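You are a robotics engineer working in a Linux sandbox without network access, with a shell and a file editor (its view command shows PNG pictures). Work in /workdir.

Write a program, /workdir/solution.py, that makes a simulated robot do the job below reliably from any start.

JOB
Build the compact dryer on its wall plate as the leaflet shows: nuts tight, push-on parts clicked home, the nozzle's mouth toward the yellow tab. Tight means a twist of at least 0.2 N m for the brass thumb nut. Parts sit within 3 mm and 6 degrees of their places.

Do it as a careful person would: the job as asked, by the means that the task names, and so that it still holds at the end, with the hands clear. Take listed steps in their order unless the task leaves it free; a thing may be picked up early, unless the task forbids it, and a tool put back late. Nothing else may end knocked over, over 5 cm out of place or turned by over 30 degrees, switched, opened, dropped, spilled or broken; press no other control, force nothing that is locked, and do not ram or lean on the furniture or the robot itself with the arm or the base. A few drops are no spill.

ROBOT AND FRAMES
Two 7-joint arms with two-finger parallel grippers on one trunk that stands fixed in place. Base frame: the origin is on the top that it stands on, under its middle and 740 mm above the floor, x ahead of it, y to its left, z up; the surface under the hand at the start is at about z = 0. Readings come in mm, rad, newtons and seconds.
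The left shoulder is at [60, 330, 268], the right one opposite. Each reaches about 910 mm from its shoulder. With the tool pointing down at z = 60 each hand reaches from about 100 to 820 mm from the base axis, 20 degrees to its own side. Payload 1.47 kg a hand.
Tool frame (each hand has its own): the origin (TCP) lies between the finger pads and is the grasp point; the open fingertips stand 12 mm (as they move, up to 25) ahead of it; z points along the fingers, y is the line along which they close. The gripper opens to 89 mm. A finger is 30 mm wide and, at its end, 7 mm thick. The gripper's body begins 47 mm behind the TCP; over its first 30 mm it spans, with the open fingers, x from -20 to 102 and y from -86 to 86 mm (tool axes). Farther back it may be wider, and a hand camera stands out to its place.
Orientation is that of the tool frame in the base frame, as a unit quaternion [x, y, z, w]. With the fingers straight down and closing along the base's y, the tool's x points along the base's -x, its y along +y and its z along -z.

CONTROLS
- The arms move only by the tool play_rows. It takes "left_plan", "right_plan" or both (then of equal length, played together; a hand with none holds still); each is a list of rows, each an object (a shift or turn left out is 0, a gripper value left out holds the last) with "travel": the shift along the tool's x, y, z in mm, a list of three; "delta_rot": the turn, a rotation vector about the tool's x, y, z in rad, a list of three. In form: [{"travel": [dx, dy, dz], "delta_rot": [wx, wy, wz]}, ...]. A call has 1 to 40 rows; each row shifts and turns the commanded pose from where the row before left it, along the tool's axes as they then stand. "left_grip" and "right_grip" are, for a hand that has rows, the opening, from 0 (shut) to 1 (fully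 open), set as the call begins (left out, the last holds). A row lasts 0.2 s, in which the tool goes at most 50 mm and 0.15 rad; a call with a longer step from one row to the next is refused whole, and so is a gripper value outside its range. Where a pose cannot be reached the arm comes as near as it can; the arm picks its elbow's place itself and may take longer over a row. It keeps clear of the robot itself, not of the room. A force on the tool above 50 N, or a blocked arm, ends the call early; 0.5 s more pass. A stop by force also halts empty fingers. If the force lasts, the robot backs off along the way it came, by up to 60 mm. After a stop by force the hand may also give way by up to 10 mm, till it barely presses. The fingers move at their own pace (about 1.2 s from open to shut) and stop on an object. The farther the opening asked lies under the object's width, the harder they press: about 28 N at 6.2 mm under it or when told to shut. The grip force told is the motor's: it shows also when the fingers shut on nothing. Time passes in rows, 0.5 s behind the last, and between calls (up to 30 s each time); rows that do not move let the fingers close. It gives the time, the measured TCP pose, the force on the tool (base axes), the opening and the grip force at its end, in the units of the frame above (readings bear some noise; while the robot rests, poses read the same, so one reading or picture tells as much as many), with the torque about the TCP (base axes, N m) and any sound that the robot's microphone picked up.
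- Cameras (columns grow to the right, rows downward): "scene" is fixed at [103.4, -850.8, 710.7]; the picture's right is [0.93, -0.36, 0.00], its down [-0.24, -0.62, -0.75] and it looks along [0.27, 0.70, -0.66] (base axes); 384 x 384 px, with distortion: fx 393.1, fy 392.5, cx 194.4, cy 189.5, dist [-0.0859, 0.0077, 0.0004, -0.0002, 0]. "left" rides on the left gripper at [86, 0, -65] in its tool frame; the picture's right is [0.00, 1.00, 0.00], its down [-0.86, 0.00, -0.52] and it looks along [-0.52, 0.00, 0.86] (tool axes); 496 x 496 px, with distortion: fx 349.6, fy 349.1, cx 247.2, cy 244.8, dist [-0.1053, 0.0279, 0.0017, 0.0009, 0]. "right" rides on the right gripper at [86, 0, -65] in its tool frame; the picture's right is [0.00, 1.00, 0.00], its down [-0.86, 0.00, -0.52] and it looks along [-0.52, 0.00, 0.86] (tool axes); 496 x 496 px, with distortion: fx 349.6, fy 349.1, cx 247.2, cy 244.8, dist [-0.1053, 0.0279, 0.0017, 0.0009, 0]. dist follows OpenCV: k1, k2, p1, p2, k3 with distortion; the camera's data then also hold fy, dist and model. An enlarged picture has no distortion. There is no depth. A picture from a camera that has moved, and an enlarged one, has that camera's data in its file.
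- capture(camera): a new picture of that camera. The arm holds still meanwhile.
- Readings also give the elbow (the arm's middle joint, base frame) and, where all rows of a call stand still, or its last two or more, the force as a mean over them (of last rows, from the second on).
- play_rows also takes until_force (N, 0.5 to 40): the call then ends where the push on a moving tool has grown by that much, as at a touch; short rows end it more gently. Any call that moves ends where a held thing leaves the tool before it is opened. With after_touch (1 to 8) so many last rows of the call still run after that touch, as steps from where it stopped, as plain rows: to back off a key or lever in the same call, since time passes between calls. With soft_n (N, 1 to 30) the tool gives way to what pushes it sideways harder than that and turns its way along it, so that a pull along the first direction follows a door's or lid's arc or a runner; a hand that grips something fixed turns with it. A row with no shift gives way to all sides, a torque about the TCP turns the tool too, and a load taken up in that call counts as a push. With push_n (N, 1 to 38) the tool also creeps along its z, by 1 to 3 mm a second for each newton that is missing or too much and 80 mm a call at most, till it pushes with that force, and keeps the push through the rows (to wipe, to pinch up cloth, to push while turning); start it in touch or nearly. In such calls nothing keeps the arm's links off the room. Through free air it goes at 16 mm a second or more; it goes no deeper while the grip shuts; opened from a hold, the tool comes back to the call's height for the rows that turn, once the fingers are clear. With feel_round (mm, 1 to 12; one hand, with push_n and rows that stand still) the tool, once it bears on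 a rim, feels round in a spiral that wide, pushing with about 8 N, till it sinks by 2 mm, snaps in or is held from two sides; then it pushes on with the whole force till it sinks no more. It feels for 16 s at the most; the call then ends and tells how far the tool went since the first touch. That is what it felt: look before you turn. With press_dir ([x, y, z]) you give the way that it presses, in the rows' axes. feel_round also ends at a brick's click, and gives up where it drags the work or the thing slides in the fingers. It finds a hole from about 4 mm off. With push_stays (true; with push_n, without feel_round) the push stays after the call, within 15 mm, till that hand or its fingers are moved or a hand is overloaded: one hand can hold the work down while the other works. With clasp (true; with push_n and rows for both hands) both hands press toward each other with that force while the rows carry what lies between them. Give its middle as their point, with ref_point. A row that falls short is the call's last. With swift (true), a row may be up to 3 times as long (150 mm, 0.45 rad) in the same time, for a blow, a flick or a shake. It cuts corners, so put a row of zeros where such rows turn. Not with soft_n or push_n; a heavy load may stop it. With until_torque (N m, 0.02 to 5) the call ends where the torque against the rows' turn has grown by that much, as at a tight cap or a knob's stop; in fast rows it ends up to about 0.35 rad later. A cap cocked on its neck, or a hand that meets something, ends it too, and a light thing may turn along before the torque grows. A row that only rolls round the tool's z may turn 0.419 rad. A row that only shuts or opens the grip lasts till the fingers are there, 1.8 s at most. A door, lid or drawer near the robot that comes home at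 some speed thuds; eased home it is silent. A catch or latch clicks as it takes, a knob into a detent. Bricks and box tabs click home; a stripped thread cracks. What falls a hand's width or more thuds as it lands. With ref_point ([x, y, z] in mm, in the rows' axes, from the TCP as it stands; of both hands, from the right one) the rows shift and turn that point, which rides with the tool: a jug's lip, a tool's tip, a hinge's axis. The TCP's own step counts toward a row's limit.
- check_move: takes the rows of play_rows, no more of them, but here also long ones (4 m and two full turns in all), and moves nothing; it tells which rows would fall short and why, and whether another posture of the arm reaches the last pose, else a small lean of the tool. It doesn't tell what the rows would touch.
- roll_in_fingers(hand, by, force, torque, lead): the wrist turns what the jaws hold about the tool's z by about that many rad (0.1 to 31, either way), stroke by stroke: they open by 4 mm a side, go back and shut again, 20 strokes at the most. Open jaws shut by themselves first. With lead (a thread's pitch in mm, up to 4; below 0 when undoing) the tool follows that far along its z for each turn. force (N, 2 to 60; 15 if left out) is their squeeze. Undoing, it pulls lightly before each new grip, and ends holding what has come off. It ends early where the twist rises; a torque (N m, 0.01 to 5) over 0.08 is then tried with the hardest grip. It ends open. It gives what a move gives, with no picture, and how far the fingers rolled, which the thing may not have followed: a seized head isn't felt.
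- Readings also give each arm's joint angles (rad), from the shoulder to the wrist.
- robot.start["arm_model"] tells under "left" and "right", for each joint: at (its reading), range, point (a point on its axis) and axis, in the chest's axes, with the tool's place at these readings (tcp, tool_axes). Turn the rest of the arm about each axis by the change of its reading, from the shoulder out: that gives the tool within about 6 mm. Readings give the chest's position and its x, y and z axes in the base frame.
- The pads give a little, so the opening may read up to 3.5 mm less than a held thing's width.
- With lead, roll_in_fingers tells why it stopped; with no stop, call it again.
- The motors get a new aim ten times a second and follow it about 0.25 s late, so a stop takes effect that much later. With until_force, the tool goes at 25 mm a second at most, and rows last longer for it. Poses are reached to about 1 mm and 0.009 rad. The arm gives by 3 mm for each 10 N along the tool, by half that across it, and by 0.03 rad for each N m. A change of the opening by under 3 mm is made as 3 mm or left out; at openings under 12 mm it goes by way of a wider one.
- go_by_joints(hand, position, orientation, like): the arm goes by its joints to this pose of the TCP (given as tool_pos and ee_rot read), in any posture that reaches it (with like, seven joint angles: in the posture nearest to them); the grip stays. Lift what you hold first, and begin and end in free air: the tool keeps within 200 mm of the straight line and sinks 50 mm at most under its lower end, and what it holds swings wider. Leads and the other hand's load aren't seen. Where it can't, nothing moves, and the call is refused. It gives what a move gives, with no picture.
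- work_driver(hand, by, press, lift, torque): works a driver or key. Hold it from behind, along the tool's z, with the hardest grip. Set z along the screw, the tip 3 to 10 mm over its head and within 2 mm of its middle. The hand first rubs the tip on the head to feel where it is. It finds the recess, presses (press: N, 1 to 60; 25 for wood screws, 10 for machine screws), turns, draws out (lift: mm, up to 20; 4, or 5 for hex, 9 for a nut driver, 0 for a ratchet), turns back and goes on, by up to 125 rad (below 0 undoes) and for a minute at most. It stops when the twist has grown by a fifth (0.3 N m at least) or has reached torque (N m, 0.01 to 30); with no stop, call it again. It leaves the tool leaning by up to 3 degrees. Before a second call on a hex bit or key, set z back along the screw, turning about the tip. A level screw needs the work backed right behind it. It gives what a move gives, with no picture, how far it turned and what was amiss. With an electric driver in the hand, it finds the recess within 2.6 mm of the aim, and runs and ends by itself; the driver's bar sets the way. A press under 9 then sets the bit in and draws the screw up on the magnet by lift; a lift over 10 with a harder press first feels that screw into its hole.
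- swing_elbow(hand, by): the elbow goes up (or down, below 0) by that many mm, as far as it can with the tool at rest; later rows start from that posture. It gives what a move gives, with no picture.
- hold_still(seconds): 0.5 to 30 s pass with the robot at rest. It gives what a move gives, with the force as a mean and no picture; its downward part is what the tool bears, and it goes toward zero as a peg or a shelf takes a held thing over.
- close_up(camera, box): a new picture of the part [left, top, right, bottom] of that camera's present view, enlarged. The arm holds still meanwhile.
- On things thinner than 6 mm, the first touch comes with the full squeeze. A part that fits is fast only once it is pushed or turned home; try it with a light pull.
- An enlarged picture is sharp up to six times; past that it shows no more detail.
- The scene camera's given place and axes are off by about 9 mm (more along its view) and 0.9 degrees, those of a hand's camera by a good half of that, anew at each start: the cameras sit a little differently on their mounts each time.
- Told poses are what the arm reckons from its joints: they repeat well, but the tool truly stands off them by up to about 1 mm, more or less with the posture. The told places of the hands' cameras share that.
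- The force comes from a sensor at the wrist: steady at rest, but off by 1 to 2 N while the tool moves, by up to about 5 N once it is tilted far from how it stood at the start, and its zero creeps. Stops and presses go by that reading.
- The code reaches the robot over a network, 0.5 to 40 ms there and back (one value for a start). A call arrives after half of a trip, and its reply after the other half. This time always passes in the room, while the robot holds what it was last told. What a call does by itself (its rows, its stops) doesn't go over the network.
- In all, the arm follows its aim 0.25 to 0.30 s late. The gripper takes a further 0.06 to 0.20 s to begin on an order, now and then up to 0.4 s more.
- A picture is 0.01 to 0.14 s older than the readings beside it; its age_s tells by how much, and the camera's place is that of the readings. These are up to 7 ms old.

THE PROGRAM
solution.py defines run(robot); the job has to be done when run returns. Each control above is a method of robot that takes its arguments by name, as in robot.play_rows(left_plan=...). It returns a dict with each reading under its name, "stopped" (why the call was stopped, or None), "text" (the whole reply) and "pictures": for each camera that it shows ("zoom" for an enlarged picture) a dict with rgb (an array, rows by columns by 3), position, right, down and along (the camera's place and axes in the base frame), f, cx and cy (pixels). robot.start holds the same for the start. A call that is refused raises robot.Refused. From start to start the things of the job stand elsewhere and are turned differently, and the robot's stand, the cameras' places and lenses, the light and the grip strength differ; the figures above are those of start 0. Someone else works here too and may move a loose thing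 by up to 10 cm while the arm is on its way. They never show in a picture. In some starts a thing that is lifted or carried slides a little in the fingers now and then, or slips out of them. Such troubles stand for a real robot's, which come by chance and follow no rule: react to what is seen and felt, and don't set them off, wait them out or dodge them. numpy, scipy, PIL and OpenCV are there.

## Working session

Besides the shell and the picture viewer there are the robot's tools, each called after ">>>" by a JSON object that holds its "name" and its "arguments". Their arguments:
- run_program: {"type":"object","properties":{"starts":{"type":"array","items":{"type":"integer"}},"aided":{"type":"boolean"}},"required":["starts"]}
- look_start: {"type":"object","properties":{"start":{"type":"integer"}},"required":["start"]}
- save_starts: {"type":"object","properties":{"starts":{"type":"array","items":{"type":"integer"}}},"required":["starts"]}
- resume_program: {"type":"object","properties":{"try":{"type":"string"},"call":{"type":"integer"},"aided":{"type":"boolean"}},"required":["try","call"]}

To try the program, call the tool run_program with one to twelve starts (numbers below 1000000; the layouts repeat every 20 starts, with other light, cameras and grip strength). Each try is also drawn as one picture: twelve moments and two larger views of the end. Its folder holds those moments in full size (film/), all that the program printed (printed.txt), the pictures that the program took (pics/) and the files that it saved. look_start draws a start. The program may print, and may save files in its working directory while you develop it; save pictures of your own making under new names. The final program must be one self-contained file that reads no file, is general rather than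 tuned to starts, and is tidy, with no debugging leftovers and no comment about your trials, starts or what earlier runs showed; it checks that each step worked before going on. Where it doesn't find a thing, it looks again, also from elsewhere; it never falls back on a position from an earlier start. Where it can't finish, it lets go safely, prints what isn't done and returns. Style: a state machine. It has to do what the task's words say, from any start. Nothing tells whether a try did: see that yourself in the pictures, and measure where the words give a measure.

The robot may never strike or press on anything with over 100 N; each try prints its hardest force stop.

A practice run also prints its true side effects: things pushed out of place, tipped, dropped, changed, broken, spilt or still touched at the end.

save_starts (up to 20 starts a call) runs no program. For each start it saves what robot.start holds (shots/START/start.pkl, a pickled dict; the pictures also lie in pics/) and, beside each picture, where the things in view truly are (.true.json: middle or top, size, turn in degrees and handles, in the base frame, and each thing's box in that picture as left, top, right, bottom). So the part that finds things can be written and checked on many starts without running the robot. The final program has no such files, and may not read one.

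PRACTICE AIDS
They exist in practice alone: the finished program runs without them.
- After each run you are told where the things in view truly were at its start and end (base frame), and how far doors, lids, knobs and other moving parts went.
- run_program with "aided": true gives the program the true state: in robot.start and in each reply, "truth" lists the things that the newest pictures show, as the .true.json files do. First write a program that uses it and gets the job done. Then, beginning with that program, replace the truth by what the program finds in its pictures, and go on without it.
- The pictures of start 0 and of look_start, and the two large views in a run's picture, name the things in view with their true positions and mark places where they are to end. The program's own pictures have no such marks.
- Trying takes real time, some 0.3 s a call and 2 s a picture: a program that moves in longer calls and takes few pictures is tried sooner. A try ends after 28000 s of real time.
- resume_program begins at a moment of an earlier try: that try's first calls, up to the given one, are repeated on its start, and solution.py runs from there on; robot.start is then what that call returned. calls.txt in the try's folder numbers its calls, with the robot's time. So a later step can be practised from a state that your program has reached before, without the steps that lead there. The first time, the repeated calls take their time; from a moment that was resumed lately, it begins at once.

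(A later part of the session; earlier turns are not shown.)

```bash
cd /workdir; cat src/e_arm.py src/f_parts.py
```

```text
# ---------------------------------------------------------------------------
# The arms, and the room that they move in
# ---------------------------------------------------------------------------

DOWN = frame(axes=np.diag([-1.0, 1.0, -1.0]))
CAMERA = frame((86.4, 0, -64.3), np.array([[0, 1, 0], [-0.856, 0, -0.517], [-0.517, 0, 0.856]]).T)
CAMERA_LEAN = 31.1
FULL_OPENING = 89.0
BALL = np.vstack([[(0, 0, -1)], circle(0.71, -0.71, count=8), circle(1, 0, count=10)])


class Setback(Exception):
    """A step did not go as planned; what was known about the part in hand may no longer hold."""


@functools.lru_cache(maxsize=None)
def gripper(width):
    """The gripper's shape and its skin at an opening of so many whole mm."""
    shape = gripper_shape(width)
    return shape, skin(shape, 7.0)


class Room:
    """How high things stand over each spot of the table, for keeping clear of them."""

    CORNER, SIZE = np.array([-150, -950]), (1000, 1900)

    def __init__(self, things):
        self.blocks = sorted((place(pose, solid.corners) for shape, pose in things for solid in shape.solids),
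                             key=lambda corners: corners[:, 2].max())
        self.maps = {}

    def heights(self, margin):
        if margin not in self.maps:
            heights = np.full(self.SIZE, 1.0, np.float32)
            for corners in self.blocks:
                outline = cv2.convexHull((corners[:, :2] - self.CORNER)[:, ::-1].round().astype(np.int32))
                top = float(corners[:, 2].max() + min(margin, 0.6 * margin + 1))
                cv2.fillConvexPoly(heights, outline, top)
                cv2.polylines(heights, [outline], True, top, max(1, 2 * margin))
            self.maps[margin] = heights
        return self.maps[margin]

    def clear(self, points, margin):
        cells = (points[:, :2] - self.CORNER).round().astype(int).clip(0, np.array(self.SIZE) - 1)
        return bool(np.all(points[:, 2] >= self.heights(margin)[cells[:, 0], cells[:, 1]]))

    def clearance(self, points):
        """The widest of a few margins that all the points keep, or 0."""
        widest = 0
        for margin in (2, 4, 7, 12, 20):
            if not self.clear(points, margin):
                break
            widest = margin
        return widest


class Chain:
    """An arm's joints: where they put the tool, and which angles reach a pose."""

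    def __init__(self, model, chest):
        self.zero, self.limits = np.array(model["at"]), np.array(model["range"])
        self.points, self.axes = np.array(model["point"]) + chest, unit(np.array(model["axis"]))
        self.tool = frame(np.array(model["tcp"]) + chest, Rotation.from_matrix(np.array(model["tool_axes"]).T).as_matrix())
        self.base = self.points[0, :2]
        self.sense = np.sign(self.axes[0, 2])
        self.aside = self.compose([50 * np.sign(self.base[1]), 430, 430, 0, 0, 0])

    def forward(self, joints):
        """The tool's pose, and each joint's place and axis."""
        motion, points, axes = np.eye(4), [], []
        for point, axis, angle in zip(self.points, self.axes, joints - self.zero):
            points.append(place(motion, point))
            axes.append(motion[:3, :3] @ axis)
            rotation = spin(axis * angle)
            motion = motion @ frame(point - rotation @ point, rotation)
        return motion @ self.tool, np.array(points), np.array(axes)

    def inverse(self, pose, joints, rounds=12):
        """Joint angles near the given ones, the elbow drawn upward, that reach the pose; None if there are none."""
        joints = np.array(joints, float)
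        for _ in range(rounds):
            tool, points, axes = self.forward(joints)
            error = np.r_[(pose - tool)[:3, 3] / 300, cv2.Rodrigues(pose[:3, :3] @ tool[:3, :3].T)[0][:, 0]]
            if np.abs(error).max() < 0.003:
                inside = np.all((joints > self.limits[:, 0] + 0.06) & (joints < self.limits[:, 1] - 0.06))
                return joints if inside else None
            slopes = np.vstack([np.cross(axes, tool[:3, 3] - points).T / 300, axes.T])
            slopes[:, 2] = 0
            step = slopes.T @ np.linalg.solve(slopes @ slopes.T + 1e-4 * np.eye(6), error)
            step[2] = -0.5 * joints[2]
            joints += step * min(1, 0.5 / np.abs(step).max())
        return None

    def posture(self, pose):
        """The usual elbow-up joint angles for a pose, or None."""
        bearing, _, _, roll = self.describe(pose)[:4]
        guess = np.radians([self.sense * bearing, 0, 0, 110, 0, 60, -self.sense * roll])
        return self.inverse(pose, guess, 30)

    def describe(self, pose):
        """A pose as bearing, reach and height from the arm's base, the wrist's roll, and the tool's lean."""
        out = pose[:2, 3] - self.base
        bearing = heading(out)
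        axes = (turn(Z, -bearing) @ pose)[:3, :3]
        lean = unit(np.cross(-Z, axes[:, 2])) * np.arccos(np.clip(-axes[2, 2], -1, 1))
        return np.array([bearing, np.linalg.norm(out), pose[2, 3], heading(spin(-lean) @ axes[:, 0]), *lean[:2]])

    def compose(self, terms):
        bearing, reach, height, roll = terms[:4]
        axes = spin([*terms[4:], 0]) @ (turn(Z, roll + 180) @ DOWN)[:3, :3]
        return shift(*self.base) @ turn(Z, bearing) @ frame((reach, 0, height), axes)

    def links(self, joints):
        """Points on the underside of the forearm and the wrist."""
        points = self.forward(joints)[1]
        centres = np.linspace(points[3], points[4], 7)
        return (centres[:, None] + 62 * BALL).reshape(-1, 3)


def rows_through(start, poses):
    rows = []
    for pose in poses:
        step = invert(start) @ pose
        rows.append({"travel": step[:3, 3].tolist(), "delta_rot": rotvec_of(step).tolist()})
        start = pose
    return rows


def straight(start, goal, stride=30.0):
    distance, angle = gap(start, goal)
    count = int(max(distance / stride, angle / 7)) + 1
    return [between(start, goal, (index + 1) / count) for index in range(count)]


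class Arm:
    """One arm with its gripper and camera."""

    def __init__(self, robot, side):
        self.robot, self.side = robot, side
        self.chain = Chain(robot.start["arm_model"][side], np.array(robot.start["chest position"]))
        self.mount, self.wood, self.parked = np.eye(4), None, False
        self.lens = View(robot.start["pictures"][side])
        self.read(robot.start)

    def read(self, reply):
        side = self.side
        self.pose = frame(reply[f"{side}_tool_pos"], Rotation.from_quat(reply[f"{side}_ee_rot"]).as_matrix())
        self.joints = np.array(reply[f"{side}_joint angles"])
        self.force = np.array(reply[f"{side}_wrist_force"])
        self.width, self.elbow = reply[f"{side}_gripper_width"], np.array(reply[f"{side}_elbow"])
        self.stopped, self.text = reply["stopped"] or "", reply["text"]

    def call(self, control, **arguments):
        try:
            self.read(getattr(self.robot, control)(**arguments))
        except self.robot.Refused as refusal:
            raise Setback(f"{control} was refused: {refusal}") from refusal

    def play(self, rows, width=None, **options):
        if width is not None:
            options[f"{self.side}_grip"] = float(np.clip(width / FULL_OPENING, 0, 1))
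        for first in range(0, len(rows), 40):
            self.call("play_rows", **{f"{self.side}_plan": rows[first:first + 40]}, **options)
            if self.stopped:
                break

    def follow(self, poses, **options):
        """Go through the poses in free air; anything that stops the arm is a setback."""
        self.play(rows_through(self.pose, poses), **options)
        if self.stopped or gap(self.pose, poses[-1])[0] > 8:
            raise Setback(f"the {self.side} arm did not get there: {self.stopped or 'it fell short'}")

    def move(self, goal, stride=30.0, **options):
        self.follow(straight(self.pose, goal, stride), **options)

    def feel(self, way, force, stride=4.0, **options):
        """Shift by way (base axes) until something pushes back with that force; tells whether it did."""
        self.play(rows_through(self.pose, straight(self.pose, shift(*way) @ self.pose, stride)),
                  until_force=force, **options)
        return bool(self.stopped)

    def grip(self, width):
        self.play([{}, {}], width)

    def can_follow(self, poses):
        """The robot's own word on whether it reaches the poses and keeps clear of itself."""
        every = len(poses) // 40 + 1
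        rows = rows_through(self.pose, poses[::-1][::every][::-1])
        try:
            return "short" not in self.robot.check_move(**{f"{self.side}_plan": rows})["text"]
        except self.robot.Refused:
            return False

    def arc(self, start, goal):
        """Poses from start to goal round the arm's base, the wrist rolling the way that its joint allows."""
        first, last = self.chain.describe(start), self.chain.describe(goal)
        distance = abs(np.radians(last[0] - first[0])) * max(first[1], last[1]) + np.linalg.norm((last - first)[1:3])
        angle = abs(last[0] - first[0] + last[3] - first[3]) + np.degrees(np.linalg.norm((last - first)[4:]))
        count = int(max(distance / 35, angle / 7)) + 1
        while True:
            poses = [self.chain.compose(terms) for terms in np.linspace(first, last, count + 1)]
            if all(gap(a, b)[1] < 8 for a, b in zip(poses, poses[1:])):
                return poses[1:]
            count += 1 + count // 5

    def hull(self, width=None):
        return gripper(int(round(self.width if width is None else width)))[1]

    def route(self, goal, room, load=None, start=None):
        """The lowest way to the goal that keeps clear of the room: up, across and down. None if there is none."""
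        start = self.pose if start is None else start
        hull = self.hull() if load is None else np.vstack([self.hull(), load])
        ends = [min(12, room.clearance(place(pose, hull))) for pose in (start, goal)]
        if not ends[1]:
            return None
        for level in (0, 90, 130, 170, 220, 280, 350, 430):
            above = [shift(z=max(0, level - pose[2, 3])) @ pose for pose in (start, goal)]
            legs = [(straight(start, above[0]), ends[0]), (self.arc(*above), 12 if level else min(max(ends), 12)),
                    (straight(above[1], goal), ends[1])]
            if all(not margin or room.clear(place(between(a, b, share), hull), margin)
                   for poses, margin in legs for a, b in zip(poses[:1] + poses, poses) for share in (0.5, 1)):
                poses = [pose for leg, _ in legs for pose in leg]
                if self.reaches(poses, room):
                    return [b for a, b in zip([start] + poses, poses) if max(gap(a, b)) > 0.05] or [goal]
        return None

    def reaches(self, poses, room):
        joints = self.chain.posture(poses[0])
        for pose in poses:
            joints = None if joints is None else self.chain.inverse(pose, joints)
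            if joints is None or not room.clear(self.chain.links(joints), 12):
                return False
        return True

    def raise_elbow(self):
        """Swing the elbow back up if it has drifted to the side."""
        joints = self.chain.posture(self.pose)
        if joints is not None:
            sag = self.chain.forward(joints)[1][3, 2] - self.elbow[2]
            if sag > 60:
                self.call("swing_elbow", hand=self.side, by=float(sag))

    def travel(self, goal, room, load=None, then=()):
        """Go to the goal if there is a way, and if the arm can go on through the poses then; tells whether it went."""
        poses = self.route(goal, room, load)
        if poses is None or not self.can_follow(poses + list(then)):
            return False
        self.parked = False
        self.follow(poses)
        self.raise_elbow()
        return True

    def unwind(self, pose):
        """Go to a pose high in free air by the joints, into the usual posture."""
        self.call("go_by_joints", hand=self.side, position=pose[:3, 3].tolist(),
                  orientation=Rotation.from_matrix(pose[:3, :3]).as_quat().tolist(),
                  like=self.chain.posture(pose).tolist())

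    def look(self, points=None, blockers=()):
        """A picture, enlarged to hold the given points if there are any."""
        if points is None:
            picture = self.robot.capture(camera=self.side)["pictures"][self.side]
        else:
            self.lens.pose = self.pose @ CAMERA @ self.mount
            pixels = self.lens.project(points)
            pixels = self.lens.centre + 0.97 * (pixels - self.lens.centre)
            side = float(np.clip(np.ptp(pixels, axis=0).max(), 84, self.lens.size.min() - 1))
            corner = ((pixels.min(0) + pixels.max(0) - side) / 2).clip(0, self.lens.size - 1 - side)
            box = [int(value) for value in (*corner, *(corner + side))]
            picture = self.robot.close_up(camera=self.side, box=box)["pictures"]["zoom"]
        return View(picture, self.mount, [(gripper(int(round(self.width)))[0], self.pose), *blockers])


def viewpoint(target, distance, slant, facing):
    """The tool's pose from which its camera looks at the target, slant off the vertical, toward that heading."""
    axes = turn(Z, facing) @ turn(Y, CAMERA_LEAN - slant) @ DOWN
    return shift(*(np.asarray(target) - (axes @ CAMERA @ shift(z=distance))[:3, 3])) @ axes


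# ---------------------------------------------------------------------------
# The parts in the leaflet's order, and the ways of holding them
# ---------------------------------------------------------------------------

ROUND = 15
ANY_WAY = range(0, 360, 15)
FINGER_HALF_WIDTH = 15.0


class Thing:
    """Something on the table, with its pose as last seen (None while that is unknown)."""

    def __init__(self, name, shape):
        self.name, self.shape, self.pose = name, shape, None
        corners = shape.corners()
        self.centre = (corners.min(0) + corners.max(0)) / 2

    def middle(self):
        return place(self.pose, self.centre)


class Part(Thing):
    """A part of the dryer.

    looks:  its colours (the first one tells it apart), and the width of the widest disc that fits in its outline
    period: the turn about its own axis after which it looks the same
    hold:   the height of the fingertips on it, and its width for each way that the fingers may close on it
    seat:   what it goes on, its place on that, and how far above that place it first meets anything
    """

    def __init__(self, name, shape, looks, period, hold, seat, at=(0, 0), tumbles=True):
        super().__init__(name, shape)
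        (self.colours, self.girth), self.period = looks, period
        (self.height, self.widths), self.at = hold, at
        self.base, self.seat, self.entry = seat[0], shift(*seat[1]), seat[2]
        self.skin = skin(shape, 6.0)
        tilts = [(np.eye(4), period)]
        if tumbles:
            tilts += [(turn(X, 90), 360), (turn(Y, 90), 360)][:1 if period == ROUND else 2] + [(turn(X, 180), period)]
        self.rests = [(self.resting(tilt), 5 if turns == ROUND else turns) for tilt, turns in tilts]
        self.last_seen, self.fitted, self.setbacks = None, False, 0

    def resting(self, tilt):
        corners = place(tilt, self.shape.corners())
        return shift(*-(corners.min(0) + corners.max(0))[:2] / 2, -corners[:, 2].min()) @ tilt

    def uprightness(self):
        """1 where it stands, 0 where it lies on its side, -1 where it is upside down."""
        return int(round(self.pose[2, 2]))

    def top_grips(self):
        """The tool's poses in the part's frame for putting it in its place, each with the width between the pads."""
        return [(shift(*self.at, self.height + fingertip(width)) @ turn(Z, way + side) @ DOWN, width)
                for ways, width in self.widths for way in ways for side in (0, 180)]

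    def grip(self, way, lean, ups):
        """A grip across the part's middle, as deep as the table allows with each of ups (its axes) pointing up."""
        axes = turn(Z, way) @ turn(Y, lean) @ DOWN
        corners = self.shape.corners()
        tip = self.centre + 10 * axes[:3, 2]
        for up in ups:
            lowest = tip @ up - FINGER_HALF_WIDTH * abs(axes[:3, 0] @ up) - (corners @ up).min()
            tip = tip + max(0.0, 3.0 - lowest) * up
        width = np.ptp(corners @ axes[:3, 1])
        return shift(*tip) @ axes @ shift(z=-fingertip(width)), width


def dryer_parts(plate):
    """The parts in the order in which they are fitted."""
    along_x, along_y, every_way = (90,), (0,), range(0, 180, 15)
    fuse = Part("fuse carrier", fuse_shape(), (["red"], 26), 180,
                (15, [(along_x, 26), (along_y, 14)]), (plate, (-50, 62, PLATE_TOP), 12))
    terminal = Part("terminal block", terminal_shape(), (["green"], 28), 180,
                    (13, [(along_x, 16), (along_y, 32)]), (plate, (-60, -60, PLATE_TOP), 10))
    timer = Part("timer", timer_shape(), (["blue"], 36), 180,
                 (22, [(along_x, 36), (along_y, 28)]), (plate, (48, -68, PLATE_TOP), 12))
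    motor = Part("motor", motor_shape(), (["pale", "dark", "brown"], 46), ROUND,
                 (19.5, [(every_way, 46)]), (plate, (36, 22, PLATE_TOP), 16))
    capacitor = Part("capacitor", capacitor_shape(), (["pale", "dark"], 27), ROUND,
                     (30, [(every_way, 27)]), (plate, (-12, -66, PLATE_TOP), 18))
    fan = Part("fan", fan_shape(), (["orange", "red", "brown"], 56), ROUND,
               (4, [(every_way, 56)]), (motor, (0, 0, 37.5), 15.5))
    housing = Part("fan housing", housing_shape(), (["dark", "pale"], 68), 360,
                   (48, [(every_way, 40)]), (plate, (36, 22, POST_TOP - 42.5), 40), tumbles=False)
    nuts = [Part("thumb nut", nut_shape(), (["yellow"], 25), ROUND,
                 (8, [(every_way, 24.8)]), (plate, (*stud, POST_TOP + 3.5), 12)) for stud in STUDS]
    heater = Part("heater", heater_shape(), (["brown", "pale", "dark"], 40), ROUND,
                  (55, [(every_way, 40)]), (plate, (-50, 0, PLATE_TOP), 16))
    air_filter = Part("air filter", filter_shape(), (["yellow"], 53), ROUND,
                      (4, [(every_way, 53)]), (housing, (0, 0, 46), 14))
    cover = Part("cover", cover_shape(), (["pale"], 175), 360,
                 (100, [((80, 90, 100), 44)]), (plate, (0, 0, PLATE_TOP), 88), at=COLLAR, tumbles=False)
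    nozzle = Part("nozzle", nozzle_shape(), (["pale", "dark"], 46), 360,
                  (4, [((-20, -10, 0, 10, 20), 54)]), (cover, (*COLLAR, COVER_TOP), 14), tumbles=False)
    button = Part("button cap", button_shape(), (["teal"], 28), ROUND,
                  (8.5, [(every_way, 28)]), (cover, (*BEZEL, COVER_TOP + 0.4), 8))
    return [fuse, terminal, timer, motor, capacitor, fan, housing, *nuts, heater, air_filter, cover, nozzle, button]
```

```bash
cd /workdir; cat src/a_geometry.py src/b_things.py
```

```text
import functools
import itertools

import cv2
import numpy as np
from scipy import ndimage
from scipy.spatial import ConvexHull
from scipy.spatial.transform import Rotation

# ---------------------------------------------------------------------------
# Poses: 4 x 4 matrices, lengths in mm, angles in degrees unless named rad
# ---------------------------------------------------------------------------

X, Y, Z = np.eye(3)


def frame(position=(0, 0, 0), axes=None):
    pose = np.eye(4)
    pose[:3, 3] = position
    if axes is not None:
        pose[:3, :3] = axes
    return pose


def shift(x=0.0, y=0.0, z=0.0):
    return frame((x, y, z))


def spin(rotvec):
    return cv2.Rodrigues(np.asarray(rotvec, float))[0]


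def turn(axis, degrees):
    return frame(axes=spin(np.asarray(axis) * np.radians(degrees)))


def rotvec_of(axes):
    return Rotation.from_matrix(axes[:3, :3]).as_rotvec()


def invert(pose):
    return frame(-pose[:3, :3].T @ pose[:3, 3], pose[:3, :3].T)


def place(pose, points):
    return np.asarray(points, float) @ pose[:3, :3].T + pose[:3, 3]


def nudge(pose, step):
    """The pose shifted by step[:3] and turned about its own origin by step[3:] (rad), in the outer axes."""
    return frame(pose[:3, 3] + step[:3], spin(step[3:]) @ pose[:3, :3])


def between(start, end, share):
    return nudge(start, share * np.r_[end[:3, 3] - start[:3, 3], rotvec_of(end @ invert(start))])


def gap(a, b):
    """Distance (mm) and angle (degrees) between two poses."""
    return np.linalg.norm(a[:3, 3] - b[:3, 3]), np.degrees(np.linalg.norm(rotvec_of(a @ invert(b))))


def heading(vector):
    return np.degrees(np.arctan2(vector[1], vector[0]))


def wrap(degrees):
    return (degrees + 180) % 360 - 180


def unit(vectors):
    return vectors / np.maximum(np.linalg.norm(vectors, axis=-1, keepdims=True), 1e-9)


def circle(radius, z, at=(0, 0), count=24):
    angles = np.arange(count) * 2 * np.pi / count
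    return np.c_[at[0] + radius * np.cos(angles), at[1] + radius * np.sin(angles), np.full(count, float(z))]


def rectangle(length, width, z, at=(0, 0)):
    return np.array([[at[0] + i * length / 2, at[1] + j * width / 2, z]
                     for i, j in ((-1, -1), (1, -1), (1, 1), (-1, 1))], float)


def brick(xs, ys, zs):
    return np.array(list(itertools.product(xs, ys, zs)), float)


class Solid:
    """A convex body, given by its corners, with a convex hole if it has one."""

    SKIN = 0.2

    def __init__(self, corners, hole=None):
        self.corners = np.asarray(corners, float)
        self.planes = self.planes_of(self.corners)
        self.hole = None if hole is None else self.planes_of(hole)

    @staticmethod
    def planes_of(corners):
        return np.unique(ConvexHull(corners).equations.round(5), axis=0)

    @staticmethod
    def passage(planes, points, rays, skin):
        """Where each ray enters and leaves the body, as shares of its length."""
        height = points @ planes[:, :3].T + planes[:, 3] + skin
        slope = rays @ planes[:, :3].T
        slope[np.abs(slope) < 1e-9] = 1e-9
        crossing = -height / slope
        return np.where(slope < 0, crossing, 0).max(1).clip(0), np.where(slope > 0, crossing, 1).min(1)

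    def hides(self, points, eye):
        enter, leave = self.passage(self.planes, points, eye - points, self.SKIN)
        hidden = enter < leave
        if self.hole is not None:
            hole_enter, hole_leave = self.passage(self.hole, points, eye - points, -self.SKIN)
            hidden &= (hole_enter > enter) | (hole_leave < leave)
        return hidden

    def distance(self, points):
        """A lower bound of each point's distance from the body, negative inside."""
        return (points @ self.planes[:, :3].T + self.planes[:, 3]).max(1)


class Shape:
    """What a thing looks like (its edges and round walls) and the room it takes (its solids)."""

    def __init__(self, spacing=2.0):
        self.spacing = spacing
        self.points = np.zeros((0, 3))
        self.tangents = np.zeros((0, 3))
        self.walls = np.zeros((0, 5))
        self.solids = []

    def count(self, length):
        return max(2, int(round(length / self.spacing)))

    def add(self, points, tangents):
        self.points = np.vstack([self.points, points])
        self.tangents = np.vstack([self.tangents, np.broadcast_to(tangents, points.shape)])

    def line(self, start, end):
        start, end = np.asarray(start, float), np.asarray(end, float)
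        count = self.count(np.linalg.norm(end - start))
        self.add(start + np.outer((np.arange(count) + 0.5) / count, end - start), unit(end - start))

    def loop(self, corners):
        for start, end in zip(corners, np.roll(corners, -1, axis=0)):
            self.line(start, end)

    def ring(self, radius, z, at=(0, 0), pose=np.eye(4)):
        points = circle(radius, z, at, max(12, self.count(2 * np.pi * radius)))
        self.add(place(pose, points), np.cross(Z, unit(points - (*at, z))) @ pose[:3, :3].T)

    def lathe(self, profile, at=(0, 0), bore=None, rings=None):
        """A round body from its outline of (radius, z); rings picks the corners of it that show as edges."""
        for index in range(len(profile)) if rings is None else rings:
            self.ring(*profile[index], at)
        for (r0, z0), (r1, z1) in zip(profile, profile[1:]):
            if z1 - z0 > 3.5:
                count = self.count(z1 - z0)
                share = (np.arange(count) + 0.5) / count
                self.walls = np.vstack([self.walls, np.c_[np.tile(at, (count, 1)), r0 + (r1 - r0) * share,
                                                          z0 + (z1 - z0) * share,
                                                          np.full(count, (r1 - r0) / (z1 - z0))]])
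        hole = bore and np.vstack([circle(bore * 1.01, z, at) for z in (profile[0][1] - 1, profile[-1][1] + 1)])
        self.solids.append(Solid(np.vstack([circle(r, z, at) for r, z in profile]), hole))

    def prism(self, layers, hole=None):
        """A body with flat faces from its horizontal sections, lowest first."""
        for layer in layers:
            self.loop(layer)
        for lower, upper in zip(layers, layers[1:]):
            if upper[0, 2] - lower[0, 2] > 5:
                for start, end in zip(lower, upper):
                    self.line(start, end)
        self.solids.append(Solid(np.vstack(layers), hole))

    def corners(self):
        return np.vstack([solid.corners for solid in self.solids])

    def edges(self, eye):
        """Edge points and their directions for an eye at this place: sharp edges and the outlines of walls."""
        points, tangents = [self.points], [self.tangents]
        centre, (radius, z, slope) = self.walls[:, :2], self.walls[:, 2:].T
        toward = eye[:2] - centre
        cosine = (radius + slope * (eye[2] - z)) / np.maximum(np.linalg.norm(toward, axis=1), 1e-6)
        shows = np.abs(cosine) < 0.95
        for side in (-1, 1):
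            angle = np.arctan2(toward[:, 1], toward[:, 0]) + side * np.arccos(cosine.clip(-1, 1))
            out = np.c_[np.cos(angle), np.sin(angle)]
            points.append(np.c_[centre + radius[:, None] * out, z][shows])
            tangents.append(unit(np.c_[slope[:, None] * out, np.ones(len(z))])[shows])
        return np.vstack(points), np.vstack(tangents)

    def hides(self, points, eye):
        hidden = np.zeros(len(points), bool)
        for solid in self.solids:
            hidden[~hidden] = solid.hides(points[~hidden], eye)
        return hidden


# ---------------------------------------------------------------------------
# The things. Each has its origin under its middle, z up, and x away from the yellow tab once it is fitted.
# ---------------------------------------------------------------------------

PLATE_TOP = 4.0
STUDS = ((36, -32), (36, 76))
POST_TOP, STUD_TOP = 66.6, 82.0


def plate_shape():
    shape = Shape(3.0)
    shape.prism([rectangle(184, 204, z) for z in (0, PLATE_TOP)])
    shape.prism([rectangle(16, 60, z, (-100, 0)) for z in (0, PLATE_TOP - 0.4)])
    for at, outer, inner, top in (((-50, 0), 24.4, 21, 20.2), ((36, 22), 27, 24, 20), ((-12, -66), 17.1, 14.1, 22)):
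        shape.lathe([(outer, PLATE_TOP), (outer, top)], at, bore=inner)
        shape.ring(inner, PLATE_TOP, at)
        shape.ring(inner + 0.6, top - 0.6, at)
    for at, length, width, top in (((48, -68), 43, 35, 16), ((-60, -60), 23, 39, 14), ((-50, 62), 33, 21, 16)):
        hole = [rectangle(length - 5.8, width - 5.8, z, at) for z in (PLATE_TOP, top + 1)]
        shape.prism([rectangle(length, width, z, at) for z in (PLATE_TOP, top)], np.vstack(hole))
        shape.loop(hole[0])
    for at in STUDS:
        shape.lathe([(6, PLATE_TOP), (6, POST_TOP)], at)
        shape.lathe([(3, POST_TOP), (3, STUD_TOP - 1), (2, STUD_TOP)], at, rings=[2])
    for side in (-1, 1):
        shape.solids.append(Solid(brick((80 * side, 84 * side), (-39, 51), (PLATE_TOP, 18))))
        shape.solids.append(Solid(brick((-29, 15), (90 * side, 94 * side), (PLATE_TOP, 18))))
    return shape


def block_shape(length, width, height):
    shape = Shape(1.5)
    shape.prism([rectangle(length - 2.4, width - 2.4, 0), rectangle(length, width, 2), rectangle(length, width, height)])
    return shape


def panel(x, ys, zs):
    return np.array([[x, ys[i], zs[j]] for i, j in ((0, 0), (1, 0), (1, 1), (0, 1))], float)


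def fuse_shape():
    shape = block_shape(26, 14, 32)
    shape.loop(rectangle(18, 6.2, 32.1))
    return shape


def terminal_shape():
    shape = block_shape(16, 32, 28)
    for y in (-10, 0, 10):
        shape.ring(3.1, 28.1, (0, y))
    return shape


def timer_shape():
    shape = block_shape(36, 28, 42)
    shape.ring(8, 42.1)
    for x in (-18.1, 18.1):
        shape.loop(panel(x, (-12, 12), (20, 36)))
    return shape


def motor_shape():
    shape = Shape(1.5)
    shape.lathe([(21.5, 0), (23, 1.5), (23, 34.4), (21.5, 35.9)], rings=[1, 2, 3])
    shape.lathe([(6, 35.9), (6, 37.2)], rings=[1])
    shape.lathe([(3, 37.2), (3, 52), (2, 53)], rings=[2])
    for radius, z in ((23, 17.5), (23, 29.5), (18.8, 35.9), (11.1, 35.9)):
        shape.ring(radius, z)
    return shape


def capacitor_shape():
    shape = Shape(1.5)
    shape.lathe([(12.4, 0), (13.5, 1.1), (13.5, 50.9), (12.4, 52)], rings=[1, 2])
    for radius, z in ((13.5, 42), (13.5, 47.9), (10.8, 52.1)):
        shape.ring(radius, z)
    return shape


def fan_shape():
    shape = Shape(1.5)
    shape.lathe([(28, 0), (28, 21.6)], bore=22.4)
    shape.lathe([(8, 2), (8, 18.1)], rings=[1])
    shape.lathe([(27.5, 0), (27.5, 2.2)], rings=[])
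    for radius, z in ((22.4, 21.6), (28, 2.3), (28, 20.1), (3.4, 18.1)):
        shape.ring(radius, z)
    return shape


def housing_shape():
    shape = Shape(2.0)
    shape.lathe([(34, 0), (34, 45), (33, 46)], rings=[0, 1])
    shape.lathe([(20, 46), (20, 60)], bore=17, rings=[1])
    shape.ring(17, 60)
    shape.prism([rectangle(28, 30, z, (-44, -16)) for z in (2, 32)])
    for side in (-1, 1):
        shape.lathe([(9.5, 42.5), (9.5, 46)], (0, 54 * side), bore=4)
        shape.ring(4, 46, (0, 54 * side))
        shape.solids.append(Solid(brick((-8, 8), (30 * side, 49 * side), (42.5, 46.5))))
        for x in (-8, 8):
            shape.line((x, 34 * side, 46), (x, 48 * side, 46))
    return shape


def nut_shape():
    shape = Shape(1.0)
    shape.lathe([(7.6, 0), (7.6, 8.9)], rings=[0])
    shape.lathe([(12.4, 8.9), (12.4, 18.8), (11.5, 19.8)], rings=[0, 2])
    shape.ring(3.4, 19.8)
    return shape


def heater_shape():
    shape = Shape(1.5)
    shape.lathe([(18.4, 0), (20, 1.6), (20, 78)], rings=[1, 2])
    shape.ring(20, 16)
    shape.ring(17, 78)
    return shape


def filter_shape():
    shape = Shape(1.5)
    shape.lathe([(26.45, 0), (26.45, 18)])
    for radius in (5, 10, 15, 20):
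        shape.ring(radius, 18)
    return shape


COVER_TOP = 98.0
COLLAR, BEZEL = (-50, 0), (-50, 56)


def cover_shape():
    shape = Shape(3.0)
    corners = [np.vstack([circle(radius, z, corner[:2], 12) for corner in rectangle(159, 179, 0)])
               for radius, z in ((8, 0), (8, COVER_TOP - 3.5), (5.5, COVER_TOP - 0.5))]
    shape.solids.append(Solid(np.vstack(corners)))
    for z, inset in ((0, 0), (COVER_TOP - 1.5, 1)):
        for side in (-1, 1):
            shape.line((side * (87.5 - inset), -86, z), (side * (87.5 - inset), 86, z))
            shape.line((-76, side * (97.5 - inset), z), (76, side * (97.5 - inset), z))
    for slot in range(7):
        shape.loop(rectangle(2.7, 65, COVER_TOP - 0.3, (15 + 7 * slot, 22)))
    shape.spacing = 1.5
    shape.lathe([(22, COVER_TOP), (22, 112)], COLLAR, bore=19)
    shape.ring(19, 112, COLLAR)
    shape.ring(19, COVER_TOP, COLLAR)
    shape.lathe([(14.5, COVER_TOP), (14.5, 106.3)], BEZEL, bore=10)
    shape.ring(10, 106.3, BEZEL)
    return shape


def button_shape():
    shape = Shape(1.0)
    shape.lathe([(9.5, 0), (9.5, 7.9)], rings=[0])
    shape.lathe([(14, 7.9), (14, 16.4), (12, 18.4)])
    return shape


def nozzle_shape():
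    shape = Shape(1.5)
    shape.lathe([(27, 0), (27, 17.4), (26, 26), (23, 36.8), (12, 41), (1, 42)], rings=[0, 1, 3])
    shape.solids.append(Solid(brick((-37, -10), (-16.7, 16.7), (20.6, 37.6))))
    shape.loop(panel(-37, (-16.7, 16.7), (20.6, 37.6)))
    for side in (-1, 1):
        shape.line((-36, 16.7 * side, 37.6), (-17, 16.7 * side, 37.6))
    for y in range(-12, 13, 6):
        shape.loop(panel(-37.2, (y - 2.1, y + 2.1), (21.8, 35)))
    return shape


def leaflet_shape():
    """The leaflet on its stand, with the origin at the middle of its foot."""
    shape = Shape(8.0)
    shape.loop(np.array([[0, -210, 0], [0, 210, 0], [153, 210, 265], [153, -210, 265]], float))
    for x in range(0, 150, 10):
        shape.solids.append(Solid(brick((x + 3, 195), (-210, 210), (0, min(1.73 * (x + 3), 265)))))
    return shape


def robot_shape(bases):
    """The trunk and the feet of the arms, in the base frame."""
    shape = Shape()
    shape.solids += [Solid(np.vstack([circle(54, z) for z in (0, 100)])), Solid(brick((-60, 68), (-48, 48), (100, 140))),
                     Solid(brick((-60, 20), (-25, 25), (140, 300)))]
    for base in bases:
        shape.solids += [Solid(np.vstack([circle(66, z, base) for z in (0, 14)])),
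                         Solid(np.vstack([circle(50, z, base) for z in (0, 200)]))]
    return shape


def fingertip(width):
    """How far the fingertips stand ahead of the tool's origin at this opening."""
    return np.interp(width, (0, 22, 44.5, 66.3, 88.7), (24.5, 25.2, 23.4, 19.4, 12.2))


def gripper_shape(width):
    """The gripper with its camera, in the tool's frame."""
    shape, tip, pad = Shape(), fingertip(width), width / 2
    for side in (-1, 1):
        link = [(pad + 3, tip - 42), (pad + 19, tip - 42), (pad + 49, tip - 66), (pad + 44, tip - 84), (20, -90)]
        shape.solids += [Solid(brick((-15, 15), (side * pad, side * (pad + 7.5)), (tip - 11, tip))),
                         Solid(brick((-15, 15), (side * pad, side * (pad + 15)), (tip - 48, tip - 11))),
                         Solid([(x, side * y, z) for x in (-10, 10) for y, z in link])]
    camera = [(109, -85), (98, -67), (72, -83), (84, -101)]
    shape.solids += [Solid(np.vstack([rectangle(40, 104, -46), rectangle(76, 104, -145)])),
                     Solid(np.vstack([circle(40, z, count=10) for z in (-145, -290)])),
                     Solid(brick((-12, 12), (-57, 57), (-180, -152))),
                     Solid(brick((-60, -30), (-18, 18), (-122, -81))),
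                     Solid([(x, y, z) for y in (-16, 16) for x, z in camera]),
                     Solid([(x, y, z) for y in (-6, 6) for x, z in ((80, -88), (80, -102), (35, -112), (35, -130))])]
    return shape


def skin(shape, spacing):
    """Points all over the shape's solids, about that far apart."""
    points = []
    for solid in shape.solids:
        for a, b, c in solid.corners[ConvexHull(solid.corners).simplices]:
            steps = int(max(np.linalg.norm(a - b), np.linalg.norm(b - c), np.linalg.norm(c - a)) / spacing) + 1
            shares = np.array([(i, j, steps - i - j) for i in range(steps + 1) for j in range(steps + 1 - i)]) / steps
            points.append(shares @ (a, b, c))
    points = np.vstack(points)
    return np.vstack([shape.corners(), points[np.unique((points / spacing).round(), axis=0, return_index=True)[1]]])
```

```bash
cd /workdir; cat src/c_vision.py src/d_search.py
```

```text
# ---------------------------------------------------------------------------
# Pictures, and fitting a shape's edges to them
# ---------------------------------------------------------------------------

class View:
    """One picture, freed of distortion, with the place of its camera and the things that block its sight."""

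    def __init__(self, picture, mount=np.eye(4), blockers=()):
        self.rgb = np.ascontiguousarray(picture["rgb"])
        self.focal = float(picture["f"])
        self.centre = np.array([picture["cx"], picture["cy"]], float)
        if picture.get("dist") is not None:
            lens = np.array([[self.focal, 0, self.centre[0]], [0, picture["fy"], self.centre[1]], [0, 0, 1]])
            ideal = np.array([[self.focal, 0, self.centre[0]], [0, self.focal, self.centre[1]], [0, 0, 1]])
            self.rgb = cv2.undistort(self.rgb, lens, np.asarray(picture["dist"], float), None, ideal)
        axes = Rotation.from_matrix(np.array([picture["right"], picture["down"], picture["along"]]).T).as_matrix()
        self.told = frame(picture["position"], axes)
        self.pose = self.told @ mount
        self.blockers = list(blockers)
        self.size = np.array(self.rgb.shape[1::-1])
        self.blurred = {}

    @property
    def eye(self):
        return self.pose[:3, 3]

    def pixels(self, local):
        return self.centre + self.focal * local[..., :2] / np.maximum(local[..., 2:], 1.0)

    def project(self, points):
        return self.pixels(place(invert(self.pose), points))

    def on_level(self, pixels, z):
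        """The points at height z that these pixels show."""
        flat = (np.asarray(pixels, float) - self.centre) / self.focal
        rays = np.concatenate([flat, np.ones(flat.shape[:-1] + (1,))], -1) @ self.pose[:3, :3].T
        return self.eye + rays * ((z - self.eye[2]) / np.minimum(rays[..., 2], -1e-3))[..., None]

    def contains(self, pixels, margin=2):
        return np.all((pixels >= margin) & (pixels <= self.size - 1 - margin), axis=-1)

    def blocked(self, points):
        hidden = np.zeros(len(points), bool)
        for shape, pose in self.blockers:
            back = invert(pose)
            hidden |= shape.hides(place(back, points), place(back, self.eye))
        return hidden

    def tone(self, step):
        """The picture with its dark tones stretched, smoothed for sampling every step pixels."""
        level = max(0, int(round(2 * np.log2(step))))
        if level not in self.blurred:
            tone = np.sqrt(self.rgb.astype(np.float32) / 255 + 0.02)
            self.blurred[level] = cv2.GaussianBlur(tone, (0, 0), 0.75 * 2 ** (level / 2))
        return self.blurred[level]


def sample(image, pixels):
    pixels = pixels.astype(np.float32)
    return cv2.remap(image, pixels[..., 0], pixels[..., 1], cv2.INTER_LINEAR, borderMode=cv2.BORDER_REPLICATE)


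class Match:
    """The visible edge points of a shape in one view, each with the picture's edge nearest to it."""

    FAINT, CLEAR = 0.008, 0.035

    def __init__(self, view, shape, pose, reach):
        eye = place(invert(pose), view.eye)
        points, tangents = shape.edges(eye)
        world = place(pose, points)
        pixels = view.project(world)
        along = view.project(world + 0.1 * tangents @ pose[:3, :3].T) - pixels
        depth = place(invert(view.pose), world)[:, 2]
        seen = view.contains(pixels, 4) & (depth > 20) & (np.linalg.norm(along, axis=1) * depth > 0.02 * view.focal)
        seen[seen] = ~shape.hides(points[seen], eye)
        seen[seen] = ~view.blocked(world[seen])
        self.view, self.index, self.points = view, np.flatnonzero(seen), points[seen]
        along, pixels = unit(along[seen]), pixels[seen]
        self.normals = along[:, ::-1] * (1, -1)
        self.scale = view.focal / np.median(depth[seen] if seen.any() else 300)
        self.span = max(reach * self.scale, 2.5)
        self.offsets, self.weights = self.search(pixels, along) if seen.any() else (np.zeros(0), np.zeros(0))
        self.targets = pixels + self.offsets[:, None] * self.normals

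    def search(self, pixels, along):
        step = max(1.0, self.span / 9)
        half = int(np.ceil(self.span / step)) + 2
        across = np.arange(-half, half + 1) * step
        line = pixels[:, None] + across[None, :, None] * self.normals[:, None]
        tone = self.view.tone(step)
        profile = sum(sample(tone, line + k * step * along[:, None]) for k in (-1.5, 0, 1.5)) / 3
        slope = np.linalg.norm(profile[:, 2:] - profile[:, :-2], axis=2)
        before, here, after = slope[:, :-2], slope[:, 1:-1], slope[:, 2:]
        strength = np.tanh((here - self.FAINT).clip(0) / self.CLEAR) * ((here >= before) & (here > after))
        offsets = across[2:-2] + step * 0.5 * (before - after) / np.minimum(before - 2 * here + after, -1e-6)
        merit = strength * (1 + here.clip(0, 0.3)) * np.exp(-2 * (across[2:-2] / self.span) ** 2)
        best = np.arange(len(pixels)), merit.argmax(1)
        return offsets[best].clip(-self.span, self.span), strength[best]

    def misses(self, pose, camera=None):
        """How far (pixels) each point lies from its edge, with the shape and the camera at these poses."""
        local = place(invert(self.view.pose if camera is None else camera) @ pose, self.points)
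        return ((self.view.pixels(local) - self.targets) * self.normals).sum(1)

    def support(self):
        """For each point, from 0 to 1, how well an edge of the picture bears it out."""
        return self.weights * np.exp(-0.5 * (self.offsets / max(0.3 * self.scale, 0.8)) ** 2)


def solve(misses, matches, values, doubt, rounds=3):
    """Robust least squares: misses(values) gives the matches' misses; doubt is each value's prior spread."""
    weights = np.concatenate([match.weights for match in matches])
    widths = np.concatenate([np.full(len(match.weights), 0.3 * match.span) for match in matches])
    for _ in range(rounds):
        now = misses(values)
        slopes = np.array([(misses(values + 1e-4 * step) - now) / 1e-4 for step in np.diag(doubt)]).T
        trust = weights / (widths ** 2 + now ** 2) ** 2 * widths ** 2
        normal = slopes.T @ (slopes * trust[:, None]) + np.eye(len(values))
        values = values - doubt * np.linalg.solve(normal, slopes.T @ (trust * now) + values / doubt)
    return values


ON_TABLE = np.array([20, 20, 0.05, 1e-4, 1e-4, 0.5])
ANYHOW = np.array([10, 10, 10, 0.2, 0.2, 0.3])


def fit(shape, views, pose, doubt=ON_TABLE, reaches=(5, 3, 2, 1.2, 0.8), axes=np.eye(3)):
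    """Move the shape till its edges lie on the pictures'. Returns the pose and the share of edges borne out.

    doubt says how far it may shift along, and turn about, the given axes; reaches are the search widths (mm).
    """
    def moved(values):
        return nudge(pose, np.r_[axes @ values[:3], axes @ values[3:]])

    values = np.zeros(6)
    for reach in reaches:
        matches = [Match(view, shape, moved(values), reach) for view in views]
        values = solve(lambda v: np.concatenate([match.misses(moved(v)) for match in matches]),
                       matches, values, np.asarray(doubt, float))
    return moved(values), agreement(shape, views, moved(values))


def agreement(shape, views, pose):
    support = np.concatenate([Match(view, shape, pose, 0.8).support() for view in views])
    return support.sum() / max(len(support), 30)

# ---------------------------------------------------------------------------
# Finding things: by their colours first, then by their edges
# ---------------------------------------------------------------------------

# Each colour as log(red / green) and log(blue / green), counted from the table's wood.
HUES = {"wood": (0.03, 0.0), "pale": (-0.19, 0.38), "brown": (0.3, -0.06), "orange": (0.72, -0.18), "red": (1.0, 0.28),
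        "yellow": (0.0, -0.72), "green": (-1.0, -0.28), "teal": (-1.0, 0.4), "blue": (-0.7, 0.95)}
COLOURS = [*HUES, "dark"]


def wood_colour(view):
    """The mean colour of the table's wood as this camera sees it."""
    rgb = cv2.blur(view.rgb, (5, 5)).reshape(-1, 3).astype(float)
    return np.median(rgb[(rgb[:, 0] > 1.05 * rgb[:, 1]) & (rgb[:, 1] > 1.15 * rgb[:, 2]) & (rgb[:, 1] > 40)], axis=0)


def colour_map(view, wood):
    """For each pixel, the index of its colour in COLOURS."""
    light = np.log((cv2.GaussianBlur(view.rgb.astype(np.float32), (0, 0), 0.8) + 2) / (wood + 2).astype(np.float32))
    hue = light[..., ::2] - light[..., 1:2]
    labels = np.argmin([np.square(hue - np.float32(mark)).sum(2) for mark in HUES.values()], axis=0)
    brightest = light.max(2)
    labels[(brightest < -1.4) | (labels == COLOURS.index("pale")) & (brightest < -0.5)] = COLOURS.index("dark")
    return labels


def coloured(labels, colours):
    return np.isin(labels, [COLOURS.index(colour) for colour in colours])


def silhouette(view, things, margin=0):
    """The pixels that the things cover, and so many more round them."""
    mask = np.zeros(view.size[::-1], np.uint8)
    for shape, pose in things:
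        for solid in shape.solids:
            local = place(invert(view.pose) @ pose, solid.corners)
            if local[:, 2].max() > 5:
                local[:, 2] = local[:, 2].clip(5)
                outline = cv2.convexHull(view.pixels(local).clip(-9000, 9000).round().astype(np.int32))
                cv2.fillConvexPoly(mask, outline, 1)
    return cv2.distanceTransform(1 - mask, cv2.DIST_L2, 3) <= margin


class Spot:
    """A patch of a picture that isn't bare table: its middle, the widest disc (mm) that fits in, and its colours."""

    def __init__(self, view, labels, unknown, core, depth):
        rows, columns = np.nonzero(core)
        self.pixel = np.array([columns.mean(), rows.mean()])
        self.girth = 2 * depth * place(invert(view.pose), view.on_level(self.pixel, 20))[2] / view.focal
        away = cv2.distanceTransform(np.uint8(~core), cv2.DIST_L2, 3) / depth
        self.patch, around = away < 0.8, (away > 1.3) & (away < 1.8)
        self.stands_alone = unknown[around].sum() < 0.3 * around.sum()
        self.shares = np.bincount(labels[self.patch], minlength=len(COLOURS)) / self.patch.sum()

    def share(self, colours):
        return sum(self.shares[COLOURS.index(colour)] for colour in colours)


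def spots(view, labels, known):
    """The patches that neither the table nor the known things account for, widest first."""
    mask = cv2.morphologyEx(np.uint8(labels > 0), cv2.MORPH_CLOSE, np.ones((3, 3)))
    holes = ndimage.label(mask == 0)[0]
    mask[np.bincount(holes.ravel())[holes] < 400] = 1
    mask[silhouette(view, [*known, *view.blockers], 5) | (view.rgb.max(2) == 0)] = 0
    found, unknown = [], mask.copy()
    while len(found) < 60:
        depth = cv2.distanceTransform(np.pad(mask, 1), cv2.DIST_L2, 5)[1:-1, 1:-1]
        if depth.max() < 4:
            break
        cores = ndimage.label(depth > 0.8 * depth.max())[0]
        found.append(Spot(view, labels, unknown, cores == cores.flat[depth.argmax()], depth.max()))
        mask[cv2.dilate(np.uint8(found[-1].patch), np.ones((5, 5))) > 0] = 0
    return found


def colour_agreement(view, labels, shape, pose, colours):
    """The share of a thing's outline that has its colours, less half the share of its surroundings that has."""
    sighted = ~silhouette(view, view.blockers[:1], 3)
    margin = view.focal / np.linalg.norm(view.eye - pose[:3, 3])
    inside = silhouette(view, [(shape, pose)]) & sighted
    around = silhouette(view, [(shape, pose)], 7 * margin) & ~silhouette(view, [(shape, pose), *view.blockers], 2 * margin)
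    alike = coloured(labels, colours)
    return alike[inside].sum() / max(inside.sum(), 60) - 0.5 * alike[around].sum() / max(around.sum(), 1)


def edge_maps(view, step):
    """The picture shrunk by step: for each of eight directions, how clear an edge across it is."""
    size = np.ceil(view.size / step).astype(int)
    grid = np.dstack(np.meshgrid(np.arange(size[0]), np.arange(size[1]))) * step
    down, right = np.gradient(sample(view.tone(step), grid), axis=(0, 1))
    slopes = np.array([np.linalg.norm(right * np.cos(angle) + down * np.sin(angle), axis=2)
                       for angle in np.arange(8) * np.pi / 8])
    return np.tanh((2 * (slopes - 0.7 * np.roll(slopes, 4, axis=0)) - Match.FAINT).clip(0) / Match.CLEAR)


def scan(shape, view, poses, grain, spread):
    """Slide each pose over the table, in steps of grain up to spread; returns (score, best pose) for each."""
    step = max(1.0, grain * view.focal / np.linalg.norm(view.eye - poses[0][:3, 3]))
    reach = int(spread / grain) + 1
    maps = np.pad(edge_maps(view, step), ((0, 0), (reach + 1, reach + 1), (reach + 1, reach + 1)), constant_values=0.3)
    windows = np.lib.stride_tricks.sliding_window_view(maps, (2 * reach + 1,) * 2, axis=(1, 2))
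    results = []
    for pose in poses:
        eye = place(invert(pose), view.eye)
        points, tangents = shape.edges(eye)
        some = slice(None, None, len(points) // 260 + 1)
        shown = ~shape.hides(points[some], eye)
        world = place(pose, points[some][shown])
        pixels = view.project(world)
        along = view.project(world + 0.1 * tangents[some][shown] @ pose[:3, :3].T) - pixels
        inside = view.contains(pixels)
        direction = (np.arctan2(-along[:, 0], along[:, 1]) * 8 / np.pi).round().astype(int) % 8
        columns, rows = (pixels[inside] / step).round().astype(int).T + 1
        score = (windows[direction[inside], rows, columns] - 0.3).sum(0)
        best = np.array(np.unravel_index(score.argmax(), score.shape))[::-1]
        middle = world.mean(0)
        moved = view.on_level(view.project(middle) + (best - reach) * step, middle[2]) - middle
        results.append((score.max(), shift(*moved) @ pose))
    return results


def track(shape, views, pose, spread=5.0, doubt=ON_TABLE):
    """Find again a thing that has shifted by up to spread from this pose. Returns its pose and its agreement."""
    pose = scan(shape, views[0], [pose], 0.8, spread)[0][1]
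    return fit(shape, views, pose, doubt, (2.5, 1.6, 1.2, 0.8))


def locate(shape, views, rests, middle, spread=None, tries=5):
    """The resting pose near the middle (a point on the table) that the pictures bear out best, and how well.

    rests lists the ways in which the thing can rest, each with the turn after which it looks the same again.
    """
    grain = max(0.7, np.ptp(shape.corners(), axis=0).max() / 56)
    poses = [shift(*middle) @ turn(Z, yaw) @ rest for rest, period in rests for yaw in range(0, period, 5)]
    chosen = []
    for _, pose in sorted(scan(shape, views[0], poses, grain, spread or 18 * grain), key=lambda entry: -entry[0]):
        if len(chosen) < tries and all(gap(pose, other)[1] > 14 for other in chosen):
            chosen.append(pose)
    fits = [track(shape, views, fit(shape, views, pose, reaches=grain * np.array([2.5, 1.8, 1.2]))[0], 2 * grain)
            for pose in chosen]
    return max(fits, key=lambda entry: evidence(shape, views, entry[0]))


def evidence(shape, views, pose):
    """The edge points borne out, less a price for each that should show."""
    return sum((Match(view, shape, pose, 0.8).support() - 0.4).sum() for view in views)


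def calibrate(shape, views, pose):
    """Find how a hand's camera sits on its mount from views of one fixed thing that lies near this pose.

    Returns the thing's pose, the camera's offset from its told place, and the agreement reached.
    """
    doubt = np.r_[ON_TABLE, 4, 4, 7, 0.012, 0.012, 0.012, np.tile([0.3] * 3 + [0.001] * 3, len(views))]
    values = np.zeros(len(doubt))

    def arrange(v):
        mount = nudge(np.eye(4), v[6:12])
        for view, wobble in zip(views, v[12:].reshape(-1, 6)):
            view.pose = nudge(view.told @ mount, wobble)
        return nudge(pose, v[:6]), mount

    def misses(v):
        placed = arrange(v)[0]
        return np.concatenate([match.misses(placed) for match in matches])

    matches = []
    for view in views:
        guesses = [shift(*depth * view.pose[:3, 2]) @ pose @ turn(Z, yaw)
                   for depth in range(-24, 25, 4) for yaw in (-1, 0, 1)]
        ranked = sorted(scan(shape, view, guesses, 1.0, 28), key=lambda entry: -entry[0])
        fits = [fit(shape, [view], guess, ANYHOW, (2.5, 2, 1.5, 1.2, 0.8)) for _, guess in ranked[:3]]
        matches.append(Match(view, shape, max(fits, key=lambda entry: entry[1])[0], 1.0))
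    for span in (100, 20, 6):
        for match in matches:
            match.span = span
        values = solve(misses, matches, values, doubt, rounds=2)
    for reach in (1.5, 1.0, 0.8):
        matches = [Match(view, shape, arrange(values)[0], reach) for view in views]
        values = solve(misses, matches, values, doubt, rounds=2)
    placed, mount = arrange(values)
    return placed, mount, agreement(shape, views, placed)
```

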